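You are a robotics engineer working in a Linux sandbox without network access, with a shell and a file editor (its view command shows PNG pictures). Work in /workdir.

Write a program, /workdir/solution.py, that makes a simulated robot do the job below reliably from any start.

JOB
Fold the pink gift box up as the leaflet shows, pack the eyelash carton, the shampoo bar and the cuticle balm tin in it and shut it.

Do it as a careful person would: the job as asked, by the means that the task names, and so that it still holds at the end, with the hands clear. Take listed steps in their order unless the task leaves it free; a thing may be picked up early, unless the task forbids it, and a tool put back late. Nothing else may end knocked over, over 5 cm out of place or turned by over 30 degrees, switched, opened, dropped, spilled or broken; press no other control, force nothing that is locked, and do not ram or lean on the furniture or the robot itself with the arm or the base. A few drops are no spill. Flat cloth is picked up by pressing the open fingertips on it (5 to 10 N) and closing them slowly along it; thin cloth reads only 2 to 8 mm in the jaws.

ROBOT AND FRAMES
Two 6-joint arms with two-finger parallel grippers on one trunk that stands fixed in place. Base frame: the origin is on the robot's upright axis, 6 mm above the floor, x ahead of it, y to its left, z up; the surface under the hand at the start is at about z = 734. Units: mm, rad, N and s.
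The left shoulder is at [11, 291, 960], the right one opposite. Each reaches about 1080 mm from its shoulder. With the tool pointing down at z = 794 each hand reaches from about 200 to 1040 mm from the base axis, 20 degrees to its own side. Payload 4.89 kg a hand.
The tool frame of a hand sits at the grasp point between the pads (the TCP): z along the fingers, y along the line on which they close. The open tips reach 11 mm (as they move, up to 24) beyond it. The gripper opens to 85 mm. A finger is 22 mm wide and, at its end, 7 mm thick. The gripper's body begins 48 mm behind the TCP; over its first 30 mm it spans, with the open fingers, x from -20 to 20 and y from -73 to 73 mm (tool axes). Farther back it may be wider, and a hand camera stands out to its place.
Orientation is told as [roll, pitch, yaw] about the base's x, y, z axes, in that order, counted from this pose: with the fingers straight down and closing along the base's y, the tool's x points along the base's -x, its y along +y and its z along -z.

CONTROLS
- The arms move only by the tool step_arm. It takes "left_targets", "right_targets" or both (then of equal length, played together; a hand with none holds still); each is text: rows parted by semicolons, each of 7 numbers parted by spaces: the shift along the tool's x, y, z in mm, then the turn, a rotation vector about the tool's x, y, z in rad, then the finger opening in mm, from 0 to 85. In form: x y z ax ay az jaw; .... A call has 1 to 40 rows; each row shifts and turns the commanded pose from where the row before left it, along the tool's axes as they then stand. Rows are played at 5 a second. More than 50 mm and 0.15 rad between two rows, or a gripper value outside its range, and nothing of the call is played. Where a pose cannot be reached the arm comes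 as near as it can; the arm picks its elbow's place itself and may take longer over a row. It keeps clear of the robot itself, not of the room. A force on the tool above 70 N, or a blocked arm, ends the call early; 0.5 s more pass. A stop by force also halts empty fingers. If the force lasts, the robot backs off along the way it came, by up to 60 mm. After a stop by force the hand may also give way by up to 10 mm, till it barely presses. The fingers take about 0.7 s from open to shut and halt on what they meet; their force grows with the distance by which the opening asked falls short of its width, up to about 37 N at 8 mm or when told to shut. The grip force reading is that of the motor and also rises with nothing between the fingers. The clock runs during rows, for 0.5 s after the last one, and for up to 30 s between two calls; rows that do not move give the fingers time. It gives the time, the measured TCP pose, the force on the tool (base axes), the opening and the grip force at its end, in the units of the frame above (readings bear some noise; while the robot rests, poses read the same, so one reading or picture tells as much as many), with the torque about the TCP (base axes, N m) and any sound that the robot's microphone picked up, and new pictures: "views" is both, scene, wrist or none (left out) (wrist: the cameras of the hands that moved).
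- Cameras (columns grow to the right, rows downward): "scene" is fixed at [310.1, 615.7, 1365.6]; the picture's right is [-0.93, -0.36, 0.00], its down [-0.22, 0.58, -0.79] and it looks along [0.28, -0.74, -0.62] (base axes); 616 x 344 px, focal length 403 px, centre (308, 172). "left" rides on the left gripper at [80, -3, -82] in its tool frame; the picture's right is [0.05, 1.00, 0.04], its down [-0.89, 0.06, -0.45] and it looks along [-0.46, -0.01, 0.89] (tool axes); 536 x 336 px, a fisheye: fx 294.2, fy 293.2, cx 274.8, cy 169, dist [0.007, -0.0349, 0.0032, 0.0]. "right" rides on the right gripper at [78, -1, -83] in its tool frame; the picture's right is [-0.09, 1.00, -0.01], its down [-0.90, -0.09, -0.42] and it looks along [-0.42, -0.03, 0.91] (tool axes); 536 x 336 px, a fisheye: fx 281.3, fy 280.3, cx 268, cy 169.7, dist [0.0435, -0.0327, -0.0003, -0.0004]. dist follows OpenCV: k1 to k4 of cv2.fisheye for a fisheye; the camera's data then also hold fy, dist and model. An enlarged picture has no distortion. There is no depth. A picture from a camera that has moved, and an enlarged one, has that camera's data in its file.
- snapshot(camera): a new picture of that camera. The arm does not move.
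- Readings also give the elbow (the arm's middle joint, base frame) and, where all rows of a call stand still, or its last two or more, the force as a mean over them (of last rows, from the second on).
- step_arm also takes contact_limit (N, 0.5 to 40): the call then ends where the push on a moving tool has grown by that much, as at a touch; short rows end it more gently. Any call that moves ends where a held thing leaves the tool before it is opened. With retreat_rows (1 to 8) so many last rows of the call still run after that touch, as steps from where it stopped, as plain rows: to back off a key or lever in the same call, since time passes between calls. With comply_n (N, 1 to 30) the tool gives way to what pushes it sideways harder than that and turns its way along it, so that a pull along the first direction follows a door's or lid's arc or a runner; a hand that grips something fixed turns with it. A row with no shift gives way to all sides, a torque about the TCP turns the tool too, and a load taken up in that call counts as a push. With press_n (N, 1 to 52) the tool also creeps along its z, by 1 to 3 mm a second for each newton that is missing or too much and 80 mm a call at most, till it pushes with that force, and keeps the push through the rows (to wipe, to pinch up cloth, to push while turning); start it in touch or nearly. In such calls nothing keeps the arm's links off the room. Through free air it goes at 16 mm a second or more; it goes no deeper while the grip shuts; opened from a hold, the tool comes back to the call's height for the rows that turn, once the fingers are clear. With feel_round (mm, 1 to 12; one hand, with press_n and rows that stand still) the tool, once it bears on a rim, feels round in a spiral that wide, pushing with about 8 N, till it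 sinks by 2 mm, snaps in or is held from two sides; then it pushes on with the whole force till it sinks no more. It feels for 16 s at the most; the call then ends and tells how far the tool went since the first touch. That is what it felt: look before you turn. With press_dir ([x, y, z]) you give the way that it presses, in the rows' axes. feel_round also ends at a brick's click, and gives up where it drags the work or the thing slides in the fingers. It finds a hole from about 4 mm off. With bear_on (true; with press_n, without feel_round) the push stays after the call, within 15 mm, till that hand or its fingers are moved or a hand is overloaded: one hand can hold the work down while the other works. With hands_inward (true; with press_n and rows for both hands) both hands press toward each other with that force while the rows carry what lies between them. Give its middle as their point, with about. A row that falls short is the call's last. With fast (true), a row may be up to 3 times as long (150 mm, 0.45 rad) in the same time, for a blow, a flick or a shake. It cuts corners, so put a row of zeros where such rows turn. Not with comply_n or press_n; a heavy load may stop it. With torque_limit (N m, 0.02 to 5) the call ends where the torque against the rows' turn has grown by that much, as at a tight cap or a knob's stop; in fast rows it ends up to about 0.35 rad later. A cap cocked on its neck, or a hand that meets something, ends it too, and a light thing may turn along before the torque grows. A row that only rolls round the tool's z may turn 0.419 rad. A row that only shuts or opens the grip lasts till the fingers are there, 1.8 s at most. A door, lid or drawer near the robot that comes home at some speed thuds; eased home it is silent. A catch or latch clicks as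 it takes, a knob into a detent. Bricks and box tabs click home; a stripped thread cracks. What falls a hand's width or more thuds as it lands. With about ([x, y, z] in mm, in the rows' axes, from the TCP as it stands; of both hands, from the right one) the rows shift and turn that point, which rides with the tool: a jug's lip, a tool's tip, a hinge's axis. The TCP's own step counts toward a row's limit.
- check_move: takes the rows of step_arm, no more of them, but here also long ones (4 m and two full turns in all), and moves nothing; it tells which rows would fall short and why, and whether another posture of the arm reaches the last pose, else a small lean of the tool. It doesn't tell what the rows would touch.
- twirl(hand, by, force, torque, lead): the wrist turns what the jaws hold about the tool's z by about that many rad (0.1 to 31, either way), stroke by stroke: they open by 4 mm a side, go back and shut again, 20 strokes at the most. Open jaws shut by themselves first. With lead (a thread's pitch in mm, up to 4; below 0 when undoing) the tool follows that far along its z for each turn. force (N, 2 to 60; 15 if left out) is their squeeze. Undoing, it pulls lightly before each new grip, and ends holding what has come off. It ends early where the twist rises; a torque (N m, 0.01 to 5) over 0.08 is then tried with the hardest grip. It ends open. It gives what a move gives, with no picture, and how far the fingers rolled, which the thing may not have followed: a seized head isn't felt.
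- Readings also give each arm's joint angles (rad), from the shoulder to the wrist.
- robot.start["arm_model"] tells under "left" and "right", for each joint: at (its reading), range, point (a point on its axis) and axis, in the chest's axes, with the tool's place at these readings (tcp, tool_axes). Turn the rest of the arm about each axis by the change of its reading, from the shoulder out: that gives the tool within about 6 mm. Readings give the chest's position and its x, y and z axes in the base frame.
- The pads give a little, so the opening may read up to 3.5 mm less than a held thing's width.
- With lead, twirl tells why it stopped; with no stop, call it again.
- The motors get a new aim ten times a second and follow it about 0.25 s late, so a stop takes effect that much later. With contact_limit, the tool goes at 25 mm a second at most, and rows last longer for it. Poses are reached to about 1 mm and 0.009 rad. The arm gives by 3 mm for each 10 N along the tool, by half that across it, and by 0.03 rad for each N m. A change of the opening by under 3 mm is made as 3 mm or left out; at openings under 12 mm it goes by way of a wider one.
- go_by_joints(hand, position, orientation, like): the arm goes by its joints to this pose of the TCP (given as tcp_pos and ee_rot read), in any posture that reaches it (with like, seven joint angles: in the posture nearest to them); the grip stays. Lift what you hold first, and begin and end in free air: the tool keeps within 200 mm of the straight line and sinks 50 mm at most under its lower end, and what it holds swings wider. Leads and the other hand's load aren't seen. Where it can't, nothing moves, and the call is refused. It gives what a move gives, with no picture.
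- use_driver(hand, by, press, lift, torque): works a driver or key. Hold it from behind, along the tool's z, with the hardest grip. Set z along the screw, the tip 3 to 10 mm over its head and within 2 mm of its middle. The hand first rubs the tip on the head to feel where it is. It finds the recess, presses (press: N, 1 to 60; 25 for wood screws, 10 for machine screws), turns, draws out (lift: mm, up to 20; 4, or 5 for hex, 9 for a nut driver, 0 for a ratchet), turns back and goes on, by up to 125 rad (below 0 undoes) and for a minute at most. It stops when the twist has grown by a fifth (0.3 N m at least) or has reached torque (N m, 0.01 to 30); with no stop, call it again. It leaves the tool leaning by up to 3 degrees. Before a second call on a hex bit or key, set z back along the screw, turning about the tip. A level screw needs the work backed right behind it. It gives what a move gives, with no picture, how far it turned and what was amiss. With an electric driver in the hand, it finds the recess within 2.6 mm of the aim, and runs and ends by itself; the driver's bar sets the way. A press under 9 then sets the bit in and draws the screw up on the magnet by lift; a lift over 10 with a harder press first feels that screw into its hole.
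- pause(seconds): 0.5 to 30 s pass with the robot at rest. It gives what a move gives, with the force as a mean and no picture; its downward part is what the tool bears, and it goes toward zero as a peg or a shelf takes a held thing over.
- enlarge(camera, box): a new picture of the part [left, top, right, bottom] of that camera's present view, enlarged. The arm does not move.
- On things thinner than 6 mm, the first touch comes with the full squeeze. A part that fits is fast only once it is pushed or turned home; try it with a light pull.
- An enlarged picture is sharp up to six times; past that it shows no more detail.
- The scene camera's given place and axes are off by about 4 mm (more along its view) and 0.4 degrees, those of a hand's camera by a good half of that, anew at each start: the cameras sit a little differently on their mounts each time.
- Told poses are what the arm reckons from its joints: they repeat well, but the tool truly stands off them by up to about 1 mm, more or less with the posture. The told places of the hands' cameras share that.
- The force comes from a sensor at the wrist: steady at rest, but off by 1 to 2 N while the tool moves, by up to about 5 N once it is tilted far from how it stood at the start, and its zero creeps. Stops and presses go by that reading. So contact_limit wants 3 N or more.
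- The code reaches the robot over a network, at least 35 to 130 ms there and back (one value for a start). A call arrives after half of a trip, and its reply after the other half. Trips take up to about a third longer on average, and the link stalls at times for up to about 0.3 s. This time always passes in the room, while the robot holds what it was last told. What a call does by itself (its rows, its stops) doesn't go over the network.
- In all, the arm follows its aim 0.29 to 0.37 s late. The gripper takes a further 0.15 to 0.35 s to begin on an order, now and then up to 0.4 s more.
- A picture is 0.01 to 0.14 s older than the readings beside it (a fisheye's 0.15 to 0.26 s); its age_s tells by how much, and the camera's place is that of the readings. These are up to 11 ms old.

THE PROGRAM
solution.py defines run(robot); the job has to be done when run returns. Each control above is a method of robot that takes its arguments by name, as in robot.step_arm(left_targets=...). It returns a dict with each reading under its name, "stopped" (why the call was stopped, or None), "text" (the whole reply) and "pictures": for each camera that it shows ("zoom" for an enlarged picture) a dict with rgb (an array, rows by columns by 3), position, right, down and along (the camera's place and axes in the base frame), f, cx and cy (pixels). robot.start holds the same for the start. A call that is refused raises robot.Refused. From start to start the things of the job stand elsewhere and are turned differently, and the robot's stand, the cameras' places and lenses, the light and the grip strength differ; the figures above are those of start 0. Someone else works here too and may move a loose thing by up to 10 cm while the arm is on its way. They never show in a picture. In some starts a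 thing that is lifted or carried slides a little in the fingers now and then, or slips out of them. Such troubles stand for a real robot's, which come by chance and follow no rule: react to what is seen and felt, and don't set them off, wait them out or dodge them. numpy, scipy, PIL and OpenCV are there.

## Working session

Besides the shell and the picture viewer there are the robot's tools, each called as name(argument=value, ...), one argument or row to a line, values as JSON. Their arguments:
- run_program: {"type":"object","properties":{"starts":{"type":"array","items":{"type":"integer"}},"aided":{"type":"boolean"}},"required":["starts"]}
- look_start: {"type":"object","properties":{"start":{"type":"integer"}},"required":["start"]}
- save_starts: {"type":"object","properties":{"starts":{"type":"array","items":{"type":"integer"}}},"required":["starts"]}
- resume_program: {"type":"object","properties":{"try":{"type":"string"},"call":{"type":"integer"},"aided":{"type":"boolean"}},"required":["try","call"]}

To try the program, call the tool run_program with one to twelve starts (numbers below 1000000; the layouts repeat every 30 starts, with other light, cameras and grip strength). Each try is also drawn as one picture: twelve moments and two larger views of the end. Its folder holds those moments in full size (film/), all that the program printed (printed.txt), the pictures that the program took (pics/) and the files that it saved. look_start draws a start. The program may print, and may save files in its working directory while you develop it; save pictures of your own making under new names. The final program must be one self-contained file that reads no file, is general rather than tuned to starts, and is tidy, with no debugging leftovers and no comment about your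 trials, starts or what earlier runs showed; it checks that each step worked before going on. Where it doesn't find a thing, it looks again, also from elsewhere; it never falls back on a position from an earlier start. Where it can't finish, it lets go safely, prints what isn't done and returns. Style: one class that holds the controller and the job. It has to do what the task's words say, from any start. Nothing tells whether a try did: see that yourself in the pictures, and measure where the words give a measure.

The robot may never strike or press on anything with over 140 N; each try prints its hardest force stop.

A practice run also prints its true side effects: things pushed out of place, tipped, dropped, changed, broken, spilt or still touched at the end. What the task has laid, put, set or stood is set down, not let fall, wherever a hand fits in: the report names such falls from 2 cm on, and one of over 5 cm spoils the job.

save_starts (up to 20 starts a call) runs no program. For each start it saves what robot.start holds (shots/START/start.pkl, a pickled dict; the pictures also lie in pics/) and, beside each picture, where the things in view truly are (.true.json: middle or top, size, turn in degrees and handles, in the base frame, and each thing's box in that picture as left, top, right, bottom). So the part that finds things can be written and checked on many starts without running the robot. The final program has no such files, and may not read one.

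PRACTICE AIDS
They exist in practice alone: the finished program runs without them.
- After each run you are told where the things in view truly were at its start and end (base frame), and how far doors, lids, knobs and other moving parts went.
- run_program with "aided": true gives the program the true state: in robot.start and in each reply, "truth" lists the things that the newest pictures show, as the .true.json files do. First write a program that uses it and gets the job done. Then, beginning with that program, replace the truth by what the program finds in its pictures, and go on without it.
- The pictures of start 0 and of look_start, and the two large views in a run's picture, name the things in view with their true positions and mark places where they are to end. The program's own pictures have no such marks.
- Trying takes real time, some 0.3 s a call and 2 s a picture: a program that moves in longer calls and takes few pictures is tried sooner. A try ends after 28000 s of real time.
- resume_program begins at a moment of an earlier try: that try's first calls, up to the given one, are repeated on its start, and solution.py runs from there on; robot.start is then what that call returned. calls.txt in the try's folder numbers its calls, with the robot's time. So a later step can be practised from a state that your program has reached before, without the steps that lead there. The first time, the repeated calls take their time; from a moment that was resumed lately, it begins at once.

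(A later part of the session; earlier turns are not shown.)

```bash
cd /workdir && sed -n 800,1181p solution.py
```

```text
        def inner(y, z, out=0):
            return self.at(s, (0, y, z), out, 14, 0, (98 - y) / cos(out), -1)

        def pinch(jaw, out=0):
            return self.at(s, (0, 95.5 - self.width(s) / 2, 20), out, 14, 0, jaw)

        self.go(s, outer(205, 120, 20, 45), outer(195, 20, 28, 45))
        self.go(s, outer(140, 22, 42, 45), outer(126, 37, 45, 45), outer(112, 46, 43, 52), outer(96, 49, 37, 60),
                step=6)
        self.go(s, inner(45, 72, 30), inner(43, 54, 20), inner(51, 34, 8), inner(64, 24), inner(73, 22), step=5)
        for jaw in (21, 16, 10, 0):
            self.go(s, pinch(jaw))
        for out in (8, 12, 15):
            if self.width(s) > 12:
                self.go(s, pinch(0, out / 2), pinch(0, out))
                self.go(s, pinch(0, out / 2), pinch(0))
        self.go(s, pinch(0, -4), pinch(0, -8))
        self.go(s, pinch(30, -8))
        self.go(s, self.at(s, (0, 90, 25), 0, 14, 0, 30), self.at(s, (0, 90, 85), 0, 14, 0, 30), step=15)
        self.go(s, self.at(s, (-30, 130, 120), 10, 14, 0, 30))

    def seat_side(self, s):
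        """Presses a locked side wall home."""
        def pose(z):
            return self.at(s, (0, 86, z), 0, 14)

        self.go(s, pose(85))
        self.go(s, pose(70), pose(49), step=4)
        self.go(s, pose(85), self.at(s, (-30, 130, 120), 10, 14))

    # ---- the lid ----

    def fold_wing(self, s):
        """Twists a lid wing forward between loose fingers, then squeezes it against the lid."""
        def pose(point, swing, out, jaw, pad=0):
            frame = turn('y', -lean)
            a, b, c = Rotation.from_matrix(frame @ turn('z', swing - 90) @ turn('y', -out)).as_euler('XYZ', True)
            return self.at(s, LID_CREASE + frame @ point, -a, -b, c, jaw, pad)

        def fork(a, jaw=12, away=0):
            out = np.interp(a, [0, 90], [22, 35])
            radius = 19 + away * sin(out)
            return pose((-radius * sin(a), 82 + radius * cos(a), 50 + away * cos(out)), a, out, jaw)

        def front(x, y, jaw, z=56):
            return pose((x, y, z), 0, np.interp(y, [70, 130], [44, 28]), jaw, -1)

        for lean in range(3, 25, 3):
            if self.posture(s, *front(-15, 55, 17)[:2])[0] > 14:
                break
        self.go(s, self.at(s, (0, 180, 180), 20, 10, -90, 70), fork(0, 70, 60), fork(0, 70), fork(0))
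        self.go(s, *map(fork, range(10, 131, 10)))
        self.wait(3)
        self.go(s, *map(fork, range(120, 69, -10)), fork(65, 40), fork(65, 40, 65))
        self.go(s, front(-10, 135, 40, 105), front(0, 130, 40))
        self.go(s, front(-18, 118, 50), front(-35, 99, 58), step=8)
        self.go(s, front(-36, 80, 47), front(-30, 65, 35), front(-21, 57, 25), front(-15, 55, 17), step=4)
        self.wait(6)
        self.go(s, front(-21, 57, 25), front(-30, 65, 35), front(-36, 80, 47), front(-38, 125, 50), step=6)
        self.go(s, self.at(s, (-10, 175, 130), 25, 10, -90, 50))

    @staticmethod
    def lid_point(lean, bend, along, off=0):
        """A point (X, 0, Z) at a distance past the tuck's crease (before it: on the lid) and off the card."""
        angle = lean + bend * (along > 0)
        return np.array([55 - 104.6 * sin(lean) - along * sin(angle) + off * cos(angle), 0,
                         60.4 + 104.6 * cos(lean) + along * cos(angle) + off * sin(angle)])

    def crease_tuck(self, s):
        """With the tuck flap loosely between the pads, rights the lid, bends the flap forward and the lid back."""
        def fork(lean, bend, away=0, jaw=12, y=0):
            back = np.clip(lean + bend, 0, 50)
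            skew = 47 * sin(lean + bend - back)
            point = self.lid_point(lean, bend, 6) + turn('y', -back) @ [-skew / 2, y, away]
            return self.at(s, point, y / 26, back, -90, min(jaw + abs(skew), 85))

        seen = self.known['lid'], self.known['tuck']
        upright = min(seen[0], 0), seen[1]
        way = [*np.linspace(seen, upright, 8), *np.linspace(upright, (-55, 105), 16)]
        self.go(s, self.at(s, (0, 170, 200), 10, 5, -90, 70), fork(*seen, 30, 70, 130), fork(*seen, 19, 70))
        self.go(s, fork(*seen, 6, 40), fork(*seen))
        self.go(s, *(fork(*angles) for angles in way), step=10)
        self.wait(5)
        self.go(s, *(fork(-55 * k, 105 * k) for k in np.linspace(1, 0.55, 8)), fork(-30, 58, 0, 50), step=10)
        self.go(s, fork(-30, 58, 70, 50), self.at(s, (0, 100, 220), 10, 20, -90, 50))

    def shut_lid(self, s):
        """One fingertip on the tuck flap and one on the lid steer the flap in behind the front wall.

        A lid that has sprung back half way is first opened again.
        """
        def push(lean, bend=62, up=0):
            jaw = np.interp(lean, [-10, 20], [0, 52])
            return self.at(s, self.lid_point(lean, bend, 33, 1.4) + [0, 0, up], 0, 10, -90, jaw, -1)

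        def both(lean, bend):
            front = self.lid_point(lean, bend, 33, 1.4)
            x, _, z = self.lid_point(lean, bend, -45, 2.4) - front
            return self.at(s, front, 0, np.degrees(np.arctan2(z, x)), -90, 52, -1)

        if self.known['lid'] > 20 and self.known['lid'] + self.known['tuck'] < 130:
            self.crease_tuck(s)
        self.go(s, push(10, up=45), push(-42, up=48), push(-45))
        self.go(s, *map(push, range(-40, 21, 5)), step=12)
        self.go(s, *map(push, range(22, 51, 2)))
        self.go(s, *(push(50 + k / 2, 60 + 6 * k) for k in range(1, 9)), step=2)
        self.go(s, *(both(lean, 110) for lean in range(56, 69, 2)), both(70, 105), step=3)
        self.go(s, *(self.at(s, (0.42 * back - 57, 0, 63), 0, back, -90, 52, -1) for back in range(20, -3, -2)))
        self.go(s, self.shifted(s, (0, 0, 30)), self.at(s, (-35, 0, 90), 0, 0, -90))
        self.go(s, self.at(s, (-35, 0, 57), 0, 0, -90), step=3)
        self.wait(6)
        self.go(s, self.at(s, (-35, 0, 120), 0, 0, -90), step=10)

    # ---- packing ----

    def gripping(self, s, point, heading, width, jaw, overhang=0, lean=15):
        """The pose that has the middle of a held thing at a point, the wrist leaning to its camera."""
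        axes = turn('z', heading)
        place, rot, _ = self.reachable(s, point - overhang * axes[:, 0], axes @ turn('y', -lean) @ DOWN, width)
        return place, rot, float(np.clip(jaw, 0, 85))

    def grips(self, s):
        return self.reading[HAND[s] + '_finger_force'] > 3 and self.width(s) > 30

    def pick(self, s, item):
        """Takes an item across its width; tells whether it is in the fingers.

        Fingers that stick between the item and its neighbour open a little to make room.
        """
        width, apart = item['width'], item['width'] + item['room']

        def pose(z, jaw):
            point = np.array([item['x'], item['y'], self.known['z'] + z])
            return self.gripping(s, point, self.grip_heading(s, item), width, jaw)

        self.go(s, pose(60, 85))
        last_look = [self.picture(s)]
        if not is_seen(fit(item, last_look, dict.fromkeys(ITEM_SPREAD, 1), (10, 5)), last_look):
            return False
        self.go(s, pose(50, apart), pose(35, apart), step=8)
        for highest in (13.5, 18):
            self.go(s, pose(-3, apart), step=3, contact_limit=4)
            foot = self.tip(s)[2]
            if foot < highest:
                break
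            self.go(s, pose(foot + 2, apart), pose(foot + 2, width + 26))
            self.go(s, pose(foot + 2, apart))
        else:
            self.go(s, pose(60, apart))
            return False
        self.go(s, pose(foot + 4, apart))
        for more in (0, 3):
            self.go(s, pose(foot + 4, width - item['squeeze'] - more))
            if self.grips(s):
                break
        self.go(s, pose(40, self.jaw[s]), step=10)
        return self.grips(s)

    def overhang(self, s, item):
        """How far the held item's middle is seen to lie beyond the fingertips, along its length."""
        pictures = [self.picture(s)]
        place, rot = self.pose(s)
        foot, along = place + rot[:, 2] * tip_length(self.width(s)) - [0, 0, 7], unit(rot[:, 0] * [-1, -1, 0])
        trials = [fit(self.item_at({**item, 'heading': bearing(*along[:2])}, foot + offset * along), pictures,
                      {'x': 4, 'y': 4, 'z': 1, 'heading': 2, 'length': 2, 'width': 2}, (12, 6, 3))
                  for offset in sorted(range(-30, 31, 6), key=abs)]
        found = max(trials, key=lambda trial: agreement(trial, pictures)[0] + 4 * (trial is trials[0]))
        return (place_of(found) - foot) @ along

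    def slope(self, s):
        """The direction of the fingers in the box frame."""
        return self.to_box(s, self.origin + self.aim[s][1][:, 2])

    def let_go(self, s):
        self.go(s, self.shifted(s, (0, 0, 0), min(self.width(s) + 6, 85)))
        self.go(s, self.shifted(s, -30 * self.slope(s)), step=10)

    def set_down(self, s):
        """Lowers what the hand holds onto whatever is under it."""
        if self.grips(s):
            self.go(s, self.shifted(s, (0, 0, -self.tip(s)[2])), step=4, contact_limit=5)
            self.let_go(s)

    def put(self, s, item, x, y, support, spin, lean=15):
        """Carries the held item past the rim at (x, y) and sets it down; tells whether that worked.

        With less lean than it was picked with, its far end is set down first. An item that catches on
        the rim is taken back to where it lay.
        """
        width, jaw, heading = self.width(s), self.jaw[s], self.known['yaw'] + s * spin

        def pose(point, *how):
            return self.gripping(s, self.to_base(s, point), heading, width, jaw, *how)

        self.stopped_at = self.pose(s)[0]
        low = [self.shifted(s, (0, 0, 0)), self.shifted(s, (0, max(0, 210 - self.tip(s)[1]), 0)), pose((-10, 210, 40))]
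        self.go(s, *low[1:], step=25)
        overhang = np.clip(self.overhang(s, item), -28, 28)
        high = [pose((-10, 180, 80)), pose((-20, 130, 80)), pose((-20, y, 80)), pose((x, y, 88 - lean), overhang, lean)]
        self.go(s, *high, step=25)
        if not self.grips(s):
            self.hints.append(self.stopped_at)
            self.go(s, *high[::-1])
            return False
        slope, foot = self.slope(s), support + 5 + (item['length'] / 2 + max(overhang, 4)) * sin(15 - lean)
        self.go(s, pose((x, y, 60) + slope * (foot - 60) / slope[2], overhang, lean), step=4, contact_limit=5)
        if self.tip(s)[2] > 55:
            self.go(s, *(low + high)[::-1], step=25)
            self.set_down(s)
            return False
        self.let_go(s)
        self.go(s, *(self.shifted(s, shift) for shift in ((-10, 0, 35), (-40, 0, 55), (-50, 40, 115))))
        return True

    def seen_in_box(self, s, item, support, strictness):
        """Looks down into the box; tells whether the item lies there."""
        middle = self.to_base(s, (0, 0, support))
        pictures = [self.look_at(s, middle, self.known['yaw'] - s * azimuth, slant, 330)
                    for azimuth, slant in ((25, 20), (70, 15))]
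        return spot(self.item_at(item, middle), pictures, 60)[1] > strictness * item['likeness_in_box']

    def pack(self, s, kind, x, y, support, **how):
        """Brings one of the goods into the box. One that was lost on the way is sought on the table first."""
        carried = None
        for _ in range(5):
            self.keep_hold()
            self.stand_aside(s)
            item = self.find_item(s, kind)
            if item and not self.pick(s, item):
                continue
            carried = item or carried
            if item and not self.put(s, item, x, y, support, **how):
                continue
            if carried and self.seen_in_box(s, carried, support, 1 if item else 0.87):
                self.inspect(s)
                return
        raise RuntimeError(f"the {kind['name']} did not get into the box")

    # ---- the job ----

    def nearer_hand(self, x, y):
        return min(HAND, key=lambda s: np.linalg.norm(self.to_base(s, (x, y, 0)) - self.shoulder(s)))

    def swap(self, s, hold, *where):
        """Hand s takes over the holding of the box."""
        self.holding = s, hold, where
        self.keep_hold()

    def holds(self, s):
        return s in self.pinned and self.force(s)[2] > 10

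    def keep_hold(self):
        """Takes hold anew if the box is not held, and sees with the other hand that it has stayed in place."""
        s, hold, where = self.holding
        for _ in range(4):
            if not self.holds(s):
                self.stand_aside(s)
                self.stand_aside(-s)
                hold(s, *where)
                self.inspect(-s)
        if not self.holds(s):
            raise RuntimeError('the box could not be held down')

    def fold(self, s, move, expected, least):
        """Makes a move till the panels that it folds are seen to stand at `least` degrees, all told."""
        for _ in range(3):
            self.keep_hold()
            move(s)
            self.inspect(s, expected)
            if sum(self.known[panel] for panel, angle in expected.items() if angle > 0) >= least:
                return
        raise RuntimeError('the card did not stay folded')

    def fold_end_walls(self):
        s = self.nearer_hand(210, 130)
        if np.linalg.norm(self.to_base(-s, (-190, 170, 200)) - self.shoulder(s)) < 300:
            s = -s
        self.swap(-s, self.hold_floor, -35, 60, 30, 35, -15)
        self.fold(s, self.raise_back_wall, {BACK: 82, 'lid': 10, ('ear', 1, 1): -12, ('ear', -1, 1): -12}, 78)
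        self.slide_clear()
        s = self.nearer_hand(-150, 0)
        self.pinned.clear()
        self.swap(-s, self.hold_by_back_wall)
        self.fold(s, self.lift_front_wall, {FRONT: 20}, 10)
        self.fold(s, self.crease_front_wall, {FRONT: 87, ('ear', 1, -1): -18, ('ear', -1, -1): -18}, 75)

    def fold_ears(self):
        first = self.nearer_hand(-150, 0)
        for s in (first, -first):
            self.swap(-s, self.hold_floor)
            ears = [('ear', s, 1), ('ear', s, -1)]
            for _ in range(3):
                self.keep_hold()
                for _, _, end in ears:
                    self.fold_ear(s, end)
                self.known.update(dict.fromkeys(ears, EAR_BENT_BACK))
                self.inspect(s, *({ear: 88} for ear in ears))
                ears = [ear for ear in ears if self.known[ear] < 65]
                if not ears:
                    break
            else:
                raise RuntimeError('an ear did not stay folded')

    def close_side(self, s):
        """Rolls a raised side wall in till it stands by itself and both its tabs have clicked home."""
        self.fold(s, self.crease_side, {('outer', s): 45, ('top', s): 52, ('inner', s): 27}, 90)
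        square = dict.fromkeys([('outer', s), ('top', s), ('inner', s)], 90)
        self.clicks = 0
        for _ in range(3):
            self.keep_hold()
            self.lock_side(s)
            self.inspect(s, square)
            if self.known['outer', s] < 75:
                self.clicks = 0
                self.nudge_walls(s)
                continue
            self.seat_side(s)
            if self.clicks >= 2:
                break
        if self.known['outer', s] < 75:
            raise RuntimeError('a side wall did not lock')
        self.known.update({**square, ('ear', s, 1): 90, ('ear', s, -1): 90})

    def fold_side_walls(self):
        """Raises both side walls, then rolls both in."""
        lead = self.nearer_hand(210, 130)
        for s, hold in ((-lead, self.hold_floor), (lead, self.hold_by_raised_side)):
            self.swap(-s, hold)
            if s == lead:
                self.nudge_walls(s)
            self.fold(s, self.raise_side, {('outer', s): 44, ('inner', s): 15}, 42)
        self.close_side(lead)
        self.swap(lead, self.hold_floor)
        self.close_side(-lead)

    def fold_lid_flaps(self):
        last = self.nearer_hand(210, 130)
        self.pinned.clear()
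        for s in (-last, last):
            self.swap(-s, self.hold_rim)
            self.fold(s, self.fold_wing, {('wing', s): 93}, 82)
        s = self.nearer_hand(80, 0)
        self.swap(-s, self.hold_rim)
        self.fold(s, self.crease_tuck, {'lid': -26, 'tuck': 55}, 40)

    def pack_goods(self):
        self.pinned.clear()
        self.swap(1, self.hold_rim, 95)
        self.pack(-1, CARTON, 0, 0, CARD, spin=-90, lean=0)
        self.pack(-1, BAR, -7, 25, CARD + CARTON['height'], spin=0)
        self.pack(-1, TIN, 0, -24, CARD + CARTON['height'], spin=-55)

    def shut_box(self):
        s = self.nearer_hand(80, 0)
        self.pinned.clear()
        self.swap(-s, self.hold_rim)
        self.fold(s, self.shut_lid, {'lid': 90, 'tuck': 90}, 165)
        self.stand_aside(-s)

    def run(self):
        steps = {'finding the box': self.find_blank,
                 'folding up the back and front walls': self.fold_end_walls,
                 'folding the ears in': self.fold_ears,
                 'locking the side walls': self.fold_side_walls,
                 "folding the lid's wings and tuck flap": self.fold_lid_flaps,
                 'packing the goods': self.pack_goods,
                 'shutting the box': self.shut_box}
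        for number, step in enumerate(steps.values()):
            try:
                step()
            except (RuntimeError, self.robot.Refused) as reason:
                print(f'Stopped: {reason}. Not done: {"; ".join(list(steps)[number:])}.')
                break
        else:
            print('The box is folded, packed and shut.')
        for s in sorted(HAND, key=lambda hand: hand in self.pinned):
            self.set_down(s)
            self.stand_aside(s)


def run(robot):
    GiftBoxJob(robot).run()
```

```bash
cd /workdir && cp solution.py bak/final_065.py
```

```text
(no output)
```

run_program(
  starts=[20,21,22,23,24,25,26,27,28,29],
  aided=false,
)

```text
start 20: the program ran to its end; ended at 983 s after 519 calls; force stops 1, the hardest at 94 N; side effects: none; picture: runs/065_start20/film.png
truly, at the start (base frame, mm): pink gift box middle [496.0, 231.0, 750.0], turned -133.0 degrees; eyelash carton middle [592.0, -210.0, 763.0], turned -55.0 degrees; pink gift box inside top [499.0, 229.0, 752.0], turned -133.0 degrees; shampoo bar middle [661.0, -170.0, 764.0], turned -150.0 degrees; cuticle balm tin middle [731.0, -139.0, 763.0], turned 103.0 degrees; pink gift box left inner wall middle [624.0, 369.0, 750.0], turned to 0.0 degrees (shut 90.0, open 0.0); pink gift box left wall top middle [602.0, 345.0, 750.0], turned to 0.0 degrees (shut 90.0, open 0.0); pink gift box left outer wall middle [580.0, 321.0, 750.0], turned to -0.0 degrees (shut 90.0, open 0.0); pink gift box left back ear middle [633.0, 258.0, 750.0], turned to 0.0 degrees (shut 90.0, open 0.0); pink gift box left front ear middle [513.0, 370.0, 750.0], turned to -0.0 degrees (shut 90.0, open 0.0); pink gift box left lid wing middle [688.0, 194.0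, 750.0], turned to 0.0 degrees (shut 90.0, open 0.0); gift goods board middle [671.0, -184.0, 752.0], turned 122.0 degrees; pink gift box back wall middle [557.0, 174.0, 750.0], turned to -0.0 degrees (shut 90.0, open 0.0); pink gift box front wall middle [435.0, 288.0, 750.0], turned to 0.0 degrees (shut 90.0, open 0.0); pink gift box lid middle [617.0, 118.0, 750.0], turned to -0.0 degrees (shut 90.0, open 0.0); gift box leaflet middle [928.0, 205.0, 881.0], turned -77.0 degrees
truly, at the end (base frame, mm): pink gift box middle [506.0, 226.0, 750.0], turned -132.0 degrees; eyelash carton middle [507.0, 227.0, 760.0], turned 47.0 degrees; pink gift box inside top [509.0, 223.0, 752.0], turned -132.0 degrees; shampoo bar middle [492.0, 207.0, 777.0], turned 137.0 degrees; cuticle balm tin middle [531.0, 245.0, 776.0], turned 90.0 degrees; pink gift box left wall top middle [567.0, 293.0, 809.0], turned to 91.8 degrees (shut 90.0, open 0.0); pink gift box right wall top middle [445.0, 159.0, 809.0], turned to 92.6 degrees (shut 90.0, open 0.0); pink gift box left front ear middle [544.0, 313.0, 779.0], turned to 89.5 degrees (shut 90.0, open 0.0); pink gift box left outer wall middle [569.0, 295.0, 780.0], turned to 89.5 degrees (shut 90.0, open 0.0); pink gift box right front ear middle [423.0, 180.0, 779.0], turned to 89.5 degrees (shut 90.0, open 0.0); pink gift box right outer wall middle [443.0, 157.0, 780.0], turned to 89.5 degrees (shut 90.0, open 0.0); pink gift box left inner wall middle [564.0, 290.0, 780.0], turned to 87.5 degrees (shut 90.0, open 0.0); pink gift box left lid wing middle [561.0, 285.0, 785.0], turned to 92.5 degrees (shut 90.0, open 0.0); pink gift box right inner wall middle [448.0, 162.0, 780.0], turned to 86.7 degrees (shut 90.0, open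 0.0); pink gift box right lid wing middle [452.0, 165.0, 785.0], turned to 92.1 degrees (shut 90.0, open 0.0); pink gift box left back ear middle [589.0, 273.0, 778.0], turned to 89.5 degrees (shut 90.0, open 0.0)
truly, parts that move: pink gift box left inner wall turns from 90 (shut) to 0 (open) degrees: 0 at the start, 0 to 110.5 on the way, 87.5 at the end; pink gift box left wall top turns from 90 (shut) to 0 (open) degrees: 0 at the start, -0.2 to 94.1 on the way, 91.8 at the end; pink gift box left outer wall turns from 90 (shut) to 0 (open) degrees: -0 at the start, -0 to 90.5 on the way, 89.5 at the end; pink gift box left back ear turns from 90 (shut) to 0 (open) degrees: 0 at the start, -25.9 to 151.4 on the way, 89.5 at the end; pink gift box left front ear turns from 90 (shut) to 0 (open) degrees: -0 at the start, -46.4 to 152.3 on the way, 89.5 at the end; pink gift box left lid wing turns from 90 (shut) to 0 (open) degrees: 0 at the start, -0.9 to 156.9 on the way, 92.5 at the end; pink gift box back wall turns from 90 (shut) to 0 (open) degrees: -0 at the start, -0 to 145.7 on the way, 91.1 at the end; pink gift box front wall turns from 90 (shut) to 0 (open) degrees: 0 at the start, 0 to 151.4 on the way, 89.3 at the end
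The box is folded, packed and shut.

start 21: the program ran to its end; ended at 929 s after 496 calls; force stops 0; side effects: none; picture: runs/065_start21/film.png
truly, at the start (base frame, mm): pink gift box middle [588.0, 122.0, 735.0], turned -39.0 degrees; eyelash carton middle [871.0, -246.0, 747.0], turned 70.0 degrees; pink gift box inside top [591.0, 125.0, 737.0], turned -39.0 degrees; shampoo bar middle [790.0, -224.0, 749.0], turned 102.0 degrees; cuticle balm tin middle [691.0, -174.0, 749.0], turned -2.0 degrees; pink gift box lid middle [693.0, 250.0, 735.0], turned to -0.0 degrees (shut 90.0, open 0.0); pink gift box tuck flap middle [742.0, 310.0, 735.0], turned to -0.0 degrees (shut 90.0, open 0.0); pink gift box back wall middle [641.0, 186.0, 735.0], turned to -0.0 degrees (shut 90.0, open 0.0); pink gift box right lid wing middle [773.0, 185.0, 735.0], turned to 0.0 degrees (shut 90.0, open 0.0); pink gift box left lid wing middle [613.0, 316.0, 735.0], turned to 0.0 degrees (shut 90.0, open 0.0); pink gift box right back ear middle [728.0, 113.0, 735.0], turned to 0.0 degrees (shut 90.0, open 0.0); pink gift box left back ear middle [552.0, 257.0, 735.0], turned to 0.0 degrees (shut 90.0, open 0.0); pink gift box right outer wall middle [683.0, 44.0, 735.0], turned to -0.0 degrees (shut 90.0, open 0.0); pink gift box left outer wall middle [493.0, 200.0, 735.0], turned to -0.0 degrees (shut 90.0, open 0.0); pink gift box right wall top middle [709.0, 23.0, 735.0], turned to 0.0 degrees (shut 90.0, open 0.0); pink gift box left wall top middle [468.0, 220.0, 735.0], turned to -0.0 degrees (shut 90.0, open 0.0)
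truly, at the end (base frame, mm): pink gift box middle [599.0, 127.0, 735.0], turned -43.0 degrees; eyelash carton middle [599.0, 127.0, 744.0], turned 136.0 degrees; pink gift box inside top [602.0, 130.0, 737.0], turned -43.0 degrees; shampoo bar middle [616.0, 111.0, 761.0], turned 47.0 degrees; cuticle balm tin middle [580.0, 154.0, 760.0], turned 79.0 degrees; pink gift box left wall top middle [533.0, 189.0, 794.0], turned to 92.7 degrees (shut 90.0, open 0.0); pink gift box right wall top middle [665.0, 66.0, 794.0], turned to 93.1 degrees (shut 90.0, open 0.0); pink gift box left front ear middle [512.0, 167.0, 764.0], turned to 89.5 degrees (shut 90.0, open 0.0); pink gift box right front ear middle [644.0, 44.0, 764.0], turned to 89.5 degrees (shut 90.0, open 0.0); pink gift box left outer wall middle [531.0, 191.0, 765.0], turned to 89.5 degrees (shut 90.0, open 0.0); pink gift box right outer wall middle [667.0, 64.0, 765.0], turned to 89.5 degrees (shut 90.0, open 0.0); pink gift box left inner wall middle [536.0, 187.0, 765.0], turned to 86.6 degrees (shut 90.0, open 0.0); pink gift box right inner wall middle [662.0, 68.0, 765.0], turned to 86.2 degrees (shut 90.0, open 0.0); pink gift box left lid wing middle [540.0, 184.0, 770.0], turned to 92.0 degrees (shut 90.0, open 0.0); pink gift box right lid wing middle [659.0, 73.0, 770.0], turned to 91.7 degrees (shut 90.0, open 0.0); pink gift box right back ear middle [685.0, 88.0, 763.0], turned to 89.5 degrees (shut 90.0, open 0.0)
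truly, parts that move: pink gift box lid turns from 90 (shut) to 0 (open) degrees: -0 at the start, -49.1 to 91.4 on the way, 91.4 at the end; pink gift box tuck flap turns from 90 (shut) to 0 (open) degrees: -0 at the start, -0.2 to 108.1 on the way, 88.2 at the end; pink gift box back wall turns from 90 (shut) to 0 (open) degrees: -0 at the start, -0 to 146.8 on the way, 91 at the end; pink gift box right lid wing turns from 90 (shut) to 0 (open) degrees: 0 at the start, 0 to 157 on the way, 91.7 at the end; pink gift box left lid wing turns from 90 (shut) to 0 (open) degrees: 0 at the start, 0 to 156.2 on the way, 92 at the end; pink gift box right back ear turns from 90 (shut) to 0 (open) degrees: 0 at the start, -27.9 to 151.3 on the way, 89.5 at the end; pink gift box left back ear turns from 90 (shut) to 0 (open) degrees: 0 at the start, -27.9 to 148.6 on the way, 89.5 at the end; pink gift box right outer wall turns from 90 (shut) to 0 (open) degrees: -0 at the start, -0 to 90.5 on the way, 89.5 at the end
The box is folded, packed and shut.

start 22: the program ran to its end; ended at 938 s after 494 calls; force stops 0; side effects: none; picture: runs/065_start22/film.png
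truly, at the start (base frame, mm): pink gift box middle [625.0, 71.0, 751.0], turned -83.0 degrees; eyelash carton middle [550.0, -325.0, 763.0], turned -114.0 degrees; pink gift box inside top [629.0, 72.0, 752.0], turned -83.0 degrees; shampoo bar middle [486.0, -284.0, 765.0], turned 105.0 degrees; cuticle balm tin middle [445.0, -206.0, 764.0], turned -2.0 degrees; pink gift box left front ear middle [529.0, 174.0, 751.0], turned to -0.0 degrees (shut 90.0, open 0.0); pink gift box front wall middle [542.0, 61.0, 751.0], turned to 0.0 degrees (shut 90.0, open 0.0); pink gift box left outer wall middle [609.0, 194.0, 751.0], turned to -0.0 degrees (shut 90.0, open 0.0); pink gift box left wall top middle [605.0, 226.0, 751.0], turned to 0.0 degrees (shut 90.0, open 0.0); pink gift box left inner wall middle [601.0, 258.0, 751.0], turned to 0.0 degrees (shut 90.0, open 0.0); pink gift box left back ear middle [692.0, 195.0, 751.0], turned to 0.0 degrees (shut 90.0, open 0.0); pink gift box back wall middle [708.0, 82.0, 751.0], turned to -0.0 degrees (shut 90.0, open 0.0); pink gift box right front ear middle [558.0, -52.0, 751.0], turned to -0.0 degrees (shut 90.0, open 0.0); pink gift box right outer wall middle [640.0, -51.0, 751.0], turned to -0.0 degrees (shut 90.0, open 0.0); pink gift box left lid wing middle [776.0, 195.0, 751.0], turned to 0.0 degrees (shut 90.0, open 0.0); pink gift box right wall top middle [644.0, -83.0, 751.0], turned to 0.0 degrees (shut 90.0, open 0.0)
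truly, at the end (base frame, mm): pink gift box middle [641.0, 74.0, 751.0], turned -87.0 degrees; eyelash carton middle [638.0, 75.0, 760.0], turned -86.0 degrees; pink gift box inside top [645.0, 75.0, 752.0], turned -87.0 degrees; shampoo bar middle [644.0, 49.0, 776.0], turned 3.0 degrees; cuticle balm tin middle [644.0, 107.0, 776.0], turned 28.0 degrees; pink gift box left wall top middle [636.0, 164.0, 810.0], turned to 94.2 degrees (shut 90.0, open 0.0); pink gift box right wall top middle [646.0, -16.0, 810.0], turned to 92.6 degrees (shut 90.0, open 0.0); pink gift box left front ear middle [606.0, 163.0, 779.0], turned to 89.5 degrees (shut 90.0, open 0.0); pink gift box left outer wall middle [636.0, 168.0, 781.0], turned to 89.6 degrees (shut 90.0, open 0.0); pink gift box right front ear middle [616.0, -17.0, 779.0], turned to 89.5 degrees (shut 90.0, open 0.0); pink gift box right outer wall middle [647.0, -19.0, 781.0], turned to 89.5 degrees (shut 90.0, open 0.0); pink gift box left inner wall middle [636.0, 161.0, 780.0], turned to 85.1 degrees (shut 90.0, open 0.0); pink gift box left lid wing middle [638.0, 156.0, 786.0], turned to 92.3 degrees (shut 90.0, open 0.0); pink gift box right inner wall middle [646.0, -12.0, 781.0], turned to 86.7 degrees (shut 90.0, open 0.0); pink gift box right lid wing middle [647.0, -7.0, 786.0], turned to 91.2 degrees (shut 90.0, open 0.0); pink gift box left back ear middle [666.0, 166.0, 779.0], turned to 89.5 degrees (shut 90.0, open 0.0)
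truly, parts that move: pink gift box left front ear turns from 90 (shut) to 0 (open) degrees: -0 at the start, -38.8 to 153.7 on the way, 89.5 at the end; pink gift box front wall turns from 90 (shut) to 0 (open) degrees: 0 at the start, 0 to 149.5 on the way, 89.4 at the end; pink gift box left outer wall turns from 90 (shut) to 0 (open) degrees: -0 at the start, -0 to 90.5 on the way, 89.6 at the end; pink gift box left wall top turns from 90 (shut) to 0 (open) degrees: 0 at the start, 0 to 98.2 on the way, 94.2 at the end; pink gift box left inner wall turns from 90 (shut) to 0 (open) degrees: 0 at the start, 0 to 109.5 on the way, 85.1 at the end; pink gift box left back ear turns from 90 (shut) to 0 (open) degrees: 0 at the start, -27.4 to 147.9 on the way, 89.5 at the end; pink gift box back wall turns from 90 (shut) to 0 (open) degrees: -0 at the start, -0 to 146.3 on the way, 91 at the end; pink gift box right front ear turns from 90 (shut) to 0 (open) degrees: -0 at the start, -38.8 to 152.9 on the way, 89.5 at the end
The box is folded, packed and shut.

start 23: the program ran to its end; ended at 949 s after 487 calls; force stops 0; side effects: none; picture: runs/065_start23/film.png
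truly, at the start (base frame, mm): pink gift box middle [653.0, 197.0, 744.0], turned -81.0 degrees; eyelash carton middle [852.0, -146.0, 757.0], turned 149.0 degrees; pink gift box inside top [657.0, 198.0, 746.0], turned -81.0 degrees; shampoo bar middle [820.0, -222.0, 758.0], turned 145.0 degrees; cuticle balm tin middle [773.0, -282.0, 758.0], turned 132.0 degrees; pink gift box left back ear middle [715.0, 323.0, 744.0], turned to 0.0 degrees (shut 90.0, open 0.0); pink gift box left outer wall middle [633.0, 318.0, 744.0], turned to -0.0 degrees (shut 90.0, open 0.0); pink gift box left wall top middle [627.0, 351.0, 744.0], turned to 0.0 degrees (shut 90.0, open 0.0); pink gift box left inner wall middle [622.0, 383.0, 744.0], turned to 0.0 degrees (shut 90.0, open 0.0); pink gift box left lid wing middle [799.0, 326.0, 744.0], turned to 0.0 degrees (shut 90.0, open 0.0); pink gift box left front ear middle [553.0, 296.0, 744.0], turned to -0.0 degrees (shut 90.0, open 0.0); pink gift box back wall middle [735.0, 211.0, 744.0], turned to -0.0 degrees (shut 90.0, open 0.0); gift goods board middle [808.0, -201.0, 746.0], turned -30.0 degrees; pink gift box lid middle [816.0, 224.0, 744.0], turned to -0.0 degrees (shut 90.0, open 0.0); pink gift box front wall middle [570.0, 183.0, 744.0], turned to 0.0 degrees (shut 90.0, open 0.0); pink gift box tuck flap middle [893.0, 237.0, 744.0], turned to -0.0 degrees (shut 90.0, open 0.0)
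truly, at the end (base frame, mm): pink gift box middle [670.0, 204.0, 744.0], turned -85.0 degrees; eyelash carton middle [671.0, 206.0, 754.0], turned -86.0 degrees; pink gift box inside top [674.0, 205.0, 746.0], turned -85.0 degrees; shampoo bar middle [674.0, 180.0, 770.0], turned -175.0 degrees; cuticle balm tin middle [674.0, 237.0, 770.0], turned -178.0 degrees; pink gift box left wall top middle [663.0, 294.0, 803.0], turned to 93.6 degrees (shut 90.0, open 0.0); pink gift box right wall top middle [678.0, 114.0, 803.0], turned to 92.4 degrees (shut 90.0, open 0.0); pink gift box left front ear middle [632.0, 292.0, 773.0], turned to 89.5 degrees (shut 90.0, open 0.0); pink gift box left outer wall middle [662.0, 297.0, 774.0], turned to 89.5 degrees (shut 90.0, open 0.0); pink gift box right front ear middle [647.0, 112.0, 773.0], turned to 89.5 degrees (shut 90.0, open 0.0); pink gift box right outer wall middle [678.0, 111.0, 774.0], turned to 89.5 degrees (shut 90.0, open 0.0); pink gift box left inner wall middle [663.0, 290.0, 774.0], turned to 85.7 degrees (shut 90.0, open 0.0); pink gift box left lid wing middle [664.0, 285.0, 780.0], turned to 91.6 degrees (shut 90.0, open 0.0); pink gift box right inner wall middle [677.0, 118.0, 774.0], turned to 86.9 degrees (shut 90.0, open 0.0); pink gift box right lid wing middle [678.0, 123.0, 780.0], turned to 91.7 degrees (shut 90.0, open 0.0); pink gift box left back ear middle [692.0, 296.0, 772.0], turned to 89.5 degrees (shut 90.0, open 0.0)
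truly, parts that move: pink gift box left back ear turns from 90 (shut) to 0 (open) degrees: 0 at the start, -26.9 to 149.4 on the way, 89.5 at the end; pink gift box left outer wall turns from 90 (shut) to 0 (open) degrees: -0 at the start, -0 to 90.5 on the way, 89.5 at the end; pink gift box left wall top turns from 90 (shut) to 0 (open) degrees: 0 at the start, -0.1 to 98.7 on the way, 93.6 at the end; pink gift box left inner wall turns from 90 (shut) to 0 (open) degrees: 0 at the start, 0 to 110.3 on the way, 85.7 at the end; pink gift box left lid wing turns from 90 (shut) to 0 (open) degrees: 0 at the start, -1 to 155.5 on the way, 91.6 at the end; pink gift box left front ear turns from 90 (shut) to 0 (open) degrees: -0 at the start, -39.1 to 151.5 on the way, 89.5 at the end; pink gift box back wall turns from 90 (shut) to 0 (open) degrees: -0 at the start, -0 to 146.1 on the way, 91 at the end; pink gift box lid turns from 90 (shut) to 0 (open) degrees: -0 at the start, -47.4 to 91.5 on the way, 91.5 at the end
The box is folded, packed and shut.

start 24: the program ran to its end; ended at 953 s after 489 calls; force stops 0; side effects: none; picture: runs/065_start24/film.png
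truly, at the start (base frame, mm): pink gift box middle [587.0, 320.0, 736.0], turned -87.0 degrees; eyelash carton middle [723.0, 57.0, 748.0], turned 105.0 degrees; pink gift box inside top [591.0, 321.0, 738.0], turned -87.0 degrees; shampoo bar middle [807.0, 71.0, 751.0], turned 160.0 degrees; cuticle balm tin middle [865.0, 143.0, 750.0], turned 15.0 degrees; pink gift box left inner wall middle [576.0, 508.0, 736.0], turned to 0.0 degrees (shut 90.0, open 0.0); pink gift box left wall top middle [578.0, 476.0, 736.0], turned to 0.0 degrees (shut 90.0, open 0.0); pink gift box left outer wall middle [580.0, 443.0, 736.0], turned to -0.0 degrees (shut 90.0, open 0.0); pink gift box left front ear middle [499.0, 429.0, 736.0], turned to -0.0 degrees (shut 90.0, open 0.0); pink gift box left back ear middle [663.0, 439.0, 736.0], turned to 0.0 degrees (shut 90.0, open 0.0); pink gift box front wall middle [504.0, 316.0, 736.0], turned to 0.0 degrees (shut 90.0, open 0.0); pink gift box left lid wing middle [747.0, 433.0, 736.0], turned to 0.0 degrees (shut 90.0, open 0.0); pink gift box back wall middle [671.0, 325.0, 736.0], turned to -0.0 degrees (shut 90.0, open 0.0); pink gift box right inner wall middle [598.0, 133.0, 736.0], turned to 0.0 degrees (shut 90.0, open 0.0); pink gift box right wall top middle [596.0, 165.0, 736.0], turned to 0.0 degrees (shut 90.0, open 0.0); pink gift box lid middle [752.0, 330.0, 736.0], turned to -0.0 degrees (shut 90.0, open 0.0)
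truly, at the end (base frame, mm): pink gift box middle [600.0, 325.0, 736.0], turned -90.0 degrees; eyelash carton middle [603.0, 326.0, 745.0], turned 90.0 degrees; pink gift box inside top [604.0, 325.0, 738.0], turned -90.0 degrees; shampoo bar middle [601.0, 302.0, 763.0], turned 180.0 degrees; cuticle balm tin middle [606.0, 356.0, 762.0], turned 35.0 degrees; pink gift box right wall top middle [600.0, 235.0, 795.0], turned to 93.0 degrees (shut 90.0, open 0.0); pink gift box left wall top middle [600.0, 415.0, 795.0], turned to 93.6 degrees (shut 90.0, open 0.0); pink gift box right front ear middle [569.0, 235.0, 765.0], turned to 89.5 degrees (shut 90.0, open 0.0); pink gift box left front ear middle [570.0, 415.0, 765.0], turned to 89.5 degrees (shut 90.0, open 0.0); pink gift box right outer wall middle [600.0, 232.0, 766.0], turned to 89.5 degrees (shut 90.0, open 0.0); pink gift box left outer wall middle [600.0, 419.0, 766.0], turned to 89.5 degrees (shut 90.0, open 0.0); pink gift box right inner wall middle [600.0, 239.0, 766.0], turned to 86.3 degrees (shut 90.0, open 0.0); pink gift box right lid wing middle [601.0, 243.0, 771.0], turned to 91.1 degrees (shut 90.0, open 0.0); pink gift box left inner wall middle [600.0, 411.0, 766.0], turned to 85.7 degrees (shut 90.0, open 0.0); pink gift box left lid wing middle [601.0, 406.0, 772.0], turned to 92.6 degrees (shut 90.0, open 0.0); pink gift box right back ear middle [630.0, 235.0, 764.0], turned to 89.5 degrees (shut 90.0, open 0.0)
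truly, parts that move: pink gift box left inner wall turns from 90 (shut) to 0 (open) degrees: 0 at the start, 0 to 109.3 on the way, 85.7 at the end; pink gift box left wall top turns from 90 (shut) to 0 (open) degrees: 0 at the start, -0.3 to 98.8 on the way, 93.6 at the end; pink gift box left outer wall turns from 90 (shut) to 0 (open) degrees: -0 at the start, -0 to 90.4 on the way, 89.5 at the end; pink gift box left front ear turns from 90 (shut) to 0 (open) degrees: -0 at the start, -38.5 to 152.2 on the way, 89.5 at the end; pink gift box left back ear turns from 90 (shut) to 0 (open) degrees: 0 at the start, -27.9 to 147.2 on the way, 89.5 at the end; pink gift box front wall turns from 90 (shut) to 0 (open) degrees: 0 at the start, 0 to 149.4 on the way, 89.3 at the end; pink gift box left lid wing turns from 90 (shut) to 0 (open) degrees: 0 at the start, -0.3 to 156.6 on the way, 92.6 at the end; pink gift box back wall turns from 90 (shut) to 0 (open) degrees: -0 at the start, -0 to 146.7 on the way, 91.1 at the end
The box is folded, packed and shut.

start 25: the program ran to its end; ended at 327 s after 201 calls; force stops 0; side effects: none; picture: runs/065_start25/film.png
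truly, at the start (base frame, mm): pink gift box middle [505.0, 137.0, 734.0], turned -50.0 degrees; eyelash carton middle [634.0, -328.0, 747.0], turned 109.0 degrees; pink gift box inside top [508.0, 139.0, 736.0], turned -50.0 degrees; shampoo bar middle [565.0, -347.0, 749.0], turned -66.0 degrees; cuticle balm tin middle [502.0, -397.0, 747.0], turned 67.0 degrees; pink gift box right lid wing middle [699.0, 165.0, 734.0], turned to 0.0 degrees (shut 90.0, open 0.0); pink gift box right back ear middle [641.0, 103.0, 734.0], turned to 0.0 degrees (shut 90.0, open 0.0); pink gift box lid middle [631.0, 244.0, 734.0], turned to -0.0 degrees (shut 90.0, open 0.0); pink gift box back wall middle [569.0, 191.0, 734.0], turned to -0.0 degrees (shut 90.0, open 0.0); pink gift box tuck flap middle [691.0, 295.0, 734.0], turned to -0.0 degrees (shut 90.0, open 0.0); pink gift box right outer wall middle [585.0, 43.0, 734.0], turned to -0.0 degrees (shut 90.0, open 0.0); pink gift box right wall top middle [606.0, 18.0, 734.0], turned to 0.0 degrees (shut 90.0, open 0.0); pink gift box right inner wall middle [627.0, -7.0, 734.0], turned to 0.0 degrees (shut 90.0, open 0.0); gift goods board middle [582.0, -358.0, 736.0], turned -63.0 degrees; pink gift box left lid wing middle [564.0, 323.0, 734.0], turned to 0.0 degrees (shut 90.0, open 0.0); pink gift box left back ear middle [494.0, 277.0, 734.0], turned to 0.0 degrees (shut 90.0, open 0.0)
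truly, at the end (base frame, mm): pink gift box middle [509.0, 138.0, 734.0], turned -51.0 degrees; eyelash carton middle [634.0, -328.0, 747.0], turned 109.0 degrees; pink gift box inside top [512.0, 140.0, 736.0], turned -51.0 degrees; shampoo bar middle [565.0, -347.0, 749.0], turned -66.0 degrees; cuticle balm tin middle [502.0, -397.0, 747.0], turned 67.0 degrees; pink gift box left lid wing middle [492.0, 257.0, 846.0], turned to 1.3 degrees (shut 90.0, open 0.0); pink gift box right lid wing middle [623.0, 96.0, 846.0], turned to 0.0 degrees (shut 90.0, open 0.0); pink gift box right inner wall middle [627.0, -9.0, 734.0], turned to -0.0 degrees (shut 90.0, open 0.0); pink gift box right front ear middle [532.0, 11.0, 762.0], turned to -16.0 degrees (shut 90.0, open 0.0); pink gift box right wall top middle [607.0, 16.0, 734.0], turned to 0.0 degrees (shut 90.0, open 0.0); pink gift box left front ear middle [390.0, 187.0, 762.0], turned to -16.0 degrees (shut 90.0, open 0.0); pink gift box right outer wall middle [586.0, 42.0, 734.0], turned to 0.0 degrees (shut 90.0, open 0.0); pink gift box left inner wall middle [391.0, 284.0, 734.0], turned to 0.0 degrees (shut 90.0, open 0.0); pink gift box left wall top middle [412.0, 259.0, 734.0], turned to -0.0 degrees (shut 90.0, open 0.0); pink gift box right back ear middle [629.0, 89.0, 761.0], turned to -12.6 degrees (shut 90.0, open 0.0); pink gift box left outer wall middle [432.0, 234.0, 734.0], turned to 0.0 degrees (shut 90.0, open 0.0)
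truly, parts that move: pink gift box right lid wing turns from 90 (shut) to 0 (open) degrees: 0 at the start, 0 to 0 on the way, 0 at the end; pink gift box right back ear turns from 90 (shut) to 0 (open) degrees: 0 at the start, -27.9 to 0 on the way, -12.6 at the end; pink gift box lid turns from 90 (shut) to 0 (open) degrees: -0 at the start, -2.7 to 48 on the way, 9 at the end; pink gift box back wall turns from 90 (shut) to 0 (open) degrees: -0 at the start, -0 to 147 on the way, 81.8 at the end; pink gift box tuck flap turns from 90 (shut) to 0 (open) degrees: -0 at the start, -0.3 to -0 on the way, -0.3 at the end; pink gift box right outer wall turns from 90 (shut) to 0 (open) degrees: -0 at the start, -0 to 0.2 on the way, 0 at the end; pink gift box right wall top turns from 90 (shut) to 0 (open) degrees: 0 at the start, 0 to 0 on the way, 0 at the end; pink gift box right inner wall turns from 90 (shut) to 0 (open) degrees: 0 at the start, 0 to 0 on the way, -0 at the end
Stopped: an ear did not stay folded. Not done: folding the ears in; locking the side walls; folding the lid's wings and tuck flap; packing the goods; shutting the box.

start 26: the program ran to its end; ended at 980 s after 501 calls; force stops 0; side effects: none; picture: runs/065_start26/film.png
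truly, at the start (base frame, mm): pink gift box middle [500.0, 320.0, 746.0], turned -110.0 degrees; eyelash carton middle [586.0, -48.0, 758.0], turned 141.0 degrees; pink gift box inside top [504.0, 318.0, 747.0], turned -110.0 degrees; shampoo bar middle [644.0, 12.0, 761.0], turned 55.0 degrees; cuticle balm tin middle [721.0, 67.0, 759.0], turned 130.0 degrees; gift goods board middle [669.0, -1.0, 748.0], turned 132.0 degrees; pink gift box left front ear middle [461.0, 455.0, 746.0], turned to -0.0 degrees (shut 90.0, open 0.0); pink gift box left outer wall middle [542.0, 436.0, 746.0], turned to -0.0 degrees (shut 90.0, open 0.0); pink gift box left wall top middle [553.0, 467.0, 746.0], turned to 0.0 degrees (shut 90.0, open 0.0); pink gift box left inner wall middle [564.0, 497.0, 746.0], turned to 0.0 degrees (shut 90.0, open 0.0); pink gift box left back ear middle [616.0, 399.0, 746.0], turned to 0.0 degrees (shut 90.0, open 0.0); pink gift box front wall middle [422.0, 348.0, 746.0], turned to 0.0 degrees (shut 90.0, open 0.0); pink gift box back wall middle [579.0, 292.0, 746.0], turned to -0.0 degrees (shut 90.0, open 0.0); pink gift box right lid wing middle [622.0, 166.0, 746.0], turned to 0.0 degrees (shut 90.0, open 0.0); pink gift box right inner wall middle [437.0, 143.0, 746.0], turned to 0.0 degrees (shut 90.0, open 0.0); pink gift box right back ear middle [539.0, 185.0, 746.0], turned to 0.0 degrees (shut 90.0, open 0.0)
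truly, at the end (base frame, mm): pink gift box middle [516.0, 337.0, 746.0], turned -112.0 degrees; eyelash carton middle [515.0, 335.0, 755.0], turned -113.0 degrees; pink gift box inside top [520.0, 335.0, 747.0], turned -112.0 degrees; shampoo bar middle [507.0, 313.0, 773.0], turned -23.0 degrees; cuticle balm tin middle [532.0, 364.0, 771.0], turned 127.0 degrees; pink gift box right wall top middle [482.0, 253.0, 805.0], turned to 94.0 degrees (shut 90.0, open 0.0); pink gift box left wall top middle [550.0, 420.0, 805.0], turned to 93.4 degrees (shut 90.0, open 0.0); pink gift box right front ear middle [454.0, 265.0, 774.0], turned to 89.5 degrees (shut 90.0, open 0.0); pink gift box left front ear middle [521.0, 432.0, 774.0], turned to 89.5 degrees (shut 90.0, open 0.0); pink gift box right outer wall middle [481.0, 250.0, 776.0], turned to 89.6 degrees (shut 90.0, open 0.0); pink gift box left outer wall middle [551.0, 424.0, 776.0], turned to 89.5 degrees (shut 90.0, open 0.0); pink gift box right lid wing middle [486.0, 261.0, 781.0], turned to 91.6 degrees (shut 90.0, open 0.0); pink gift box right inner wall middle [484.0, 257.0, 775.0], turned to 85.3 degrees (shut 90.0, open 0.0); pink gift box left inner wall middle [548.0, 417.0, 776.0], turned to 85.9 degrees (shut 90.0, open 0.0); pink gift box left lid wing middle [547.0, 412.0, 781.0], turned to 92.0 degrees (shut 90.0, open 0.0); pink gift box right back ear middle [510.0, 242.0, 774.0], turned to 89.5 degrees (shut 90.0, open 0.0)
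truly, parts that move: pink gift box left front ear turns from 90 (shut) to 0 (open) degrees: -0 at the start, -45.4 to 152 on the way, 89.5 at the end; pink gift box left outer wall turns from 90 (shut) to 0 (open) degrees: -0 at the start, -0 to 90.5 on the way, 89.5 at the end; pink gift box left wall top turns from 90 (shut) to 0 (open) degrees: 0 at the start, -0.4 to 97.9 on the way, 93.4 at the end; pink gift box left inner wall turns from 90 (shut) to 0 (open) degrees: 0 at the start, 0 to 110.8 on the way, 85.9 at the end; pink gift box left back ear turns from 90 (shut) to 0 (open) degrees: 0 at the start, -23.3 to 149.6 on the way, 89.8 at the end; pink gift box front wall turns from 90 (shut) to 0 (open) degrees: 0 at the start, 0 to 151.2 on the way, 89.2 at the end; pink gift box back wall turns from 90 (shut) to 0 (open) degrees: -0 at the start, -0 to 144.8 on the way, 91.1 at the end; pink gift box right lid wing turns from 90 (shut) to 0 (open) degrees: 0 at the start, 0 to 155.2 on the way, 91.6 at the end
The box is folded, packed and shut.

start 27: the program ran to its end; ended at 985 s after 501 calls; force stops 0; side effects: none; picture: runs/065_start27/film.png
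truly, at the start (base frame, mm): pink gift box middle [588.0, 344.0, 738.0], turned -107.0 degrees; eyelash carton middle [721.0, -68.0, 751.0], turned 90.0 degrees; pink gift box inside top [592.0, 343.0, 739.0], turned -107.0 degrees; shampoo bar middle [636.0, -59.0, 752.0], turned 80.0 degrees; cuticle balm tin middle [543.0, -3.0, 751.0], turned 58.0 degrees; pink gift box right front ear middle [476.0, 260.0, 738.0], turned to -0.0 degrees (shut 90.0, open 0.0); pink gift box front wall middle [508.0, 369.0, 738.0], turned to 0.0 degrees (shut 90.0, open 0.0); pink gift box right outer wall middle [551.0, 227.0, 738.0], turned to -0.0 degrees (shut 90.0, open 0.0); gift goods board middle [637.0, -37.0, 740.0], turned -105.0 degrees; pink gift box right wall top middle [541.0, 196.0, 738.0], turned to 0.0 degrees (shut 90.0, open 0.0); pink gift box right inner wall middle [532.0, 165.0, 738.0], turned to 0.0 degrees (shut 90.0, open 0.0); pink gift box right back ear middle [632.0, 211.0, 738.0], turned to 0.0 degrees (shut 90.0, open 0.0); pink gift box back wall middle [668.0, 319.0, 738.0], turned to -0.0 degrees (shut 90.0, open 0.0); pink gift box left front ear middle [543.0, 477.0, 738.0], turned to -0.0 degrees (shut 90.0, open 0.0); pink gift box left outer wall middle [625.0, 462.0, 738.0], turned to -0.0 degrees (shut 90.0, open 0.0); pink gift box left wall top middle [634.0, 493.0, 738.0], turned to 0.0 degrees (shut 90.0, open 0.0)
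truly, at the end (base frame, mm): pink gift box middle [597.0, 347.0, 738.0], turned -109.0 degrees; eyelash carton middle [600.0, 350.0, 747.0], turned 71.0 degrees; pink gift box inside top [601.0, 345.0, 739.0], turned -109.0 degrees; shampoo bar middle [590.0, 323.0, 765.0], turned -20.0 degrees; cuticle balm tin middle [611.0, 375.0, 763.0], turned 52.0 degrees; pink gift box right wall top middle [569.0, 261.0, 797.0], turned to 93.9 degrees (shut 90.0, open 0.0); pink gift box left wall top middle [626.0, 432.0, 797.0], turned to 93.4 degrees (shut 90.0, open 0.0); pink gift box right front ear middle [540.0, 271.0, 766.0], turned to 89.5 degrees (shut 90.0, open 0.0); pink gift box right outer wall middle [568.0, 258.0, 768.0], turned to 89.5 degrees (shut 90.0, open 0.0); pink gift box left front ear middle [597.0, 442.0, 766.0], turned to 89.5 degrees (shut 90.0, open 0.0); pink gift box left outer wall middle [627.0, 435.0, 768.0], turned to 89.5 degrees (shut 90.0, open 0.0); pink gift box right inner wall middle [570.0, 265.0, 768.0], turned to 85.4 degrees (shut 90.0, open 0.0); pink gift box right lid wing middle [572.0, 270.0, 773.0], turned to 92.8 degrees (shut 90.0, open 0.0); pink gift box left inner wall middle [625.0, 429.0, 768.0], turned to 85.9 degrees (shut 90.0, open 0.0); pink gift box left lid wing middle [624.0, 423.0, 773.0], turned to 92.1 degrees (shut 90.0, open 0.0); pink gift box right back ear middle [597.0, 252.0, 766.0], turned to 89.5 degrees (shut 90.0, open 0.0)
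truly, parts that move: pink gift box right front ear turns from 90 (shut) to 0 (open) degrees: -0 at the start, -27.9 to 153.3 on the way, 89.5 at the end; pink gift box front wall turns from 90 (shut) to 0 (open) degrees: 0 at the start, 0 to 146.8 on the way, 89.3 at the end; pink gift box right outer wall turns from 90 (shut) to 0 (open) degrees: -0 at the start, -0 to 90.5 on the way, 89.5 at the end; pink gift box right wall top turns from 90 (shut) to 0 (open) degrees: 0 at the start, -0.2 to 97.8 on the way, 93.9 at the end; pink gift box right inner wall turns from 90 (shut) to 0 (open) degrees: 0 at the start, 0 to 108.7 on the way, 85.4 at the end; pink gift box right back ear turns from 90 (shut) to 0 (open) degrees: 0 at the start, -27.9 to 149.5 on the way, 89.5 at the end; pink gift box back wall turns from 90 (shut) to 0 (open) degrees: -0 at the start, -0 to 146.5 on the way, 91 at the end; pink gift box left front ear turns from 90 (shut) to 0 (open) degrees: -0 at the start, -27.9 to 153.2 on the way, 89.5 at the end
The box is folded, packed and shut.

start 28: the program ran to its end; ended at 1006 s after 546 calls; force stops 0; side effects: none; picture: runs/065_start28/film.png
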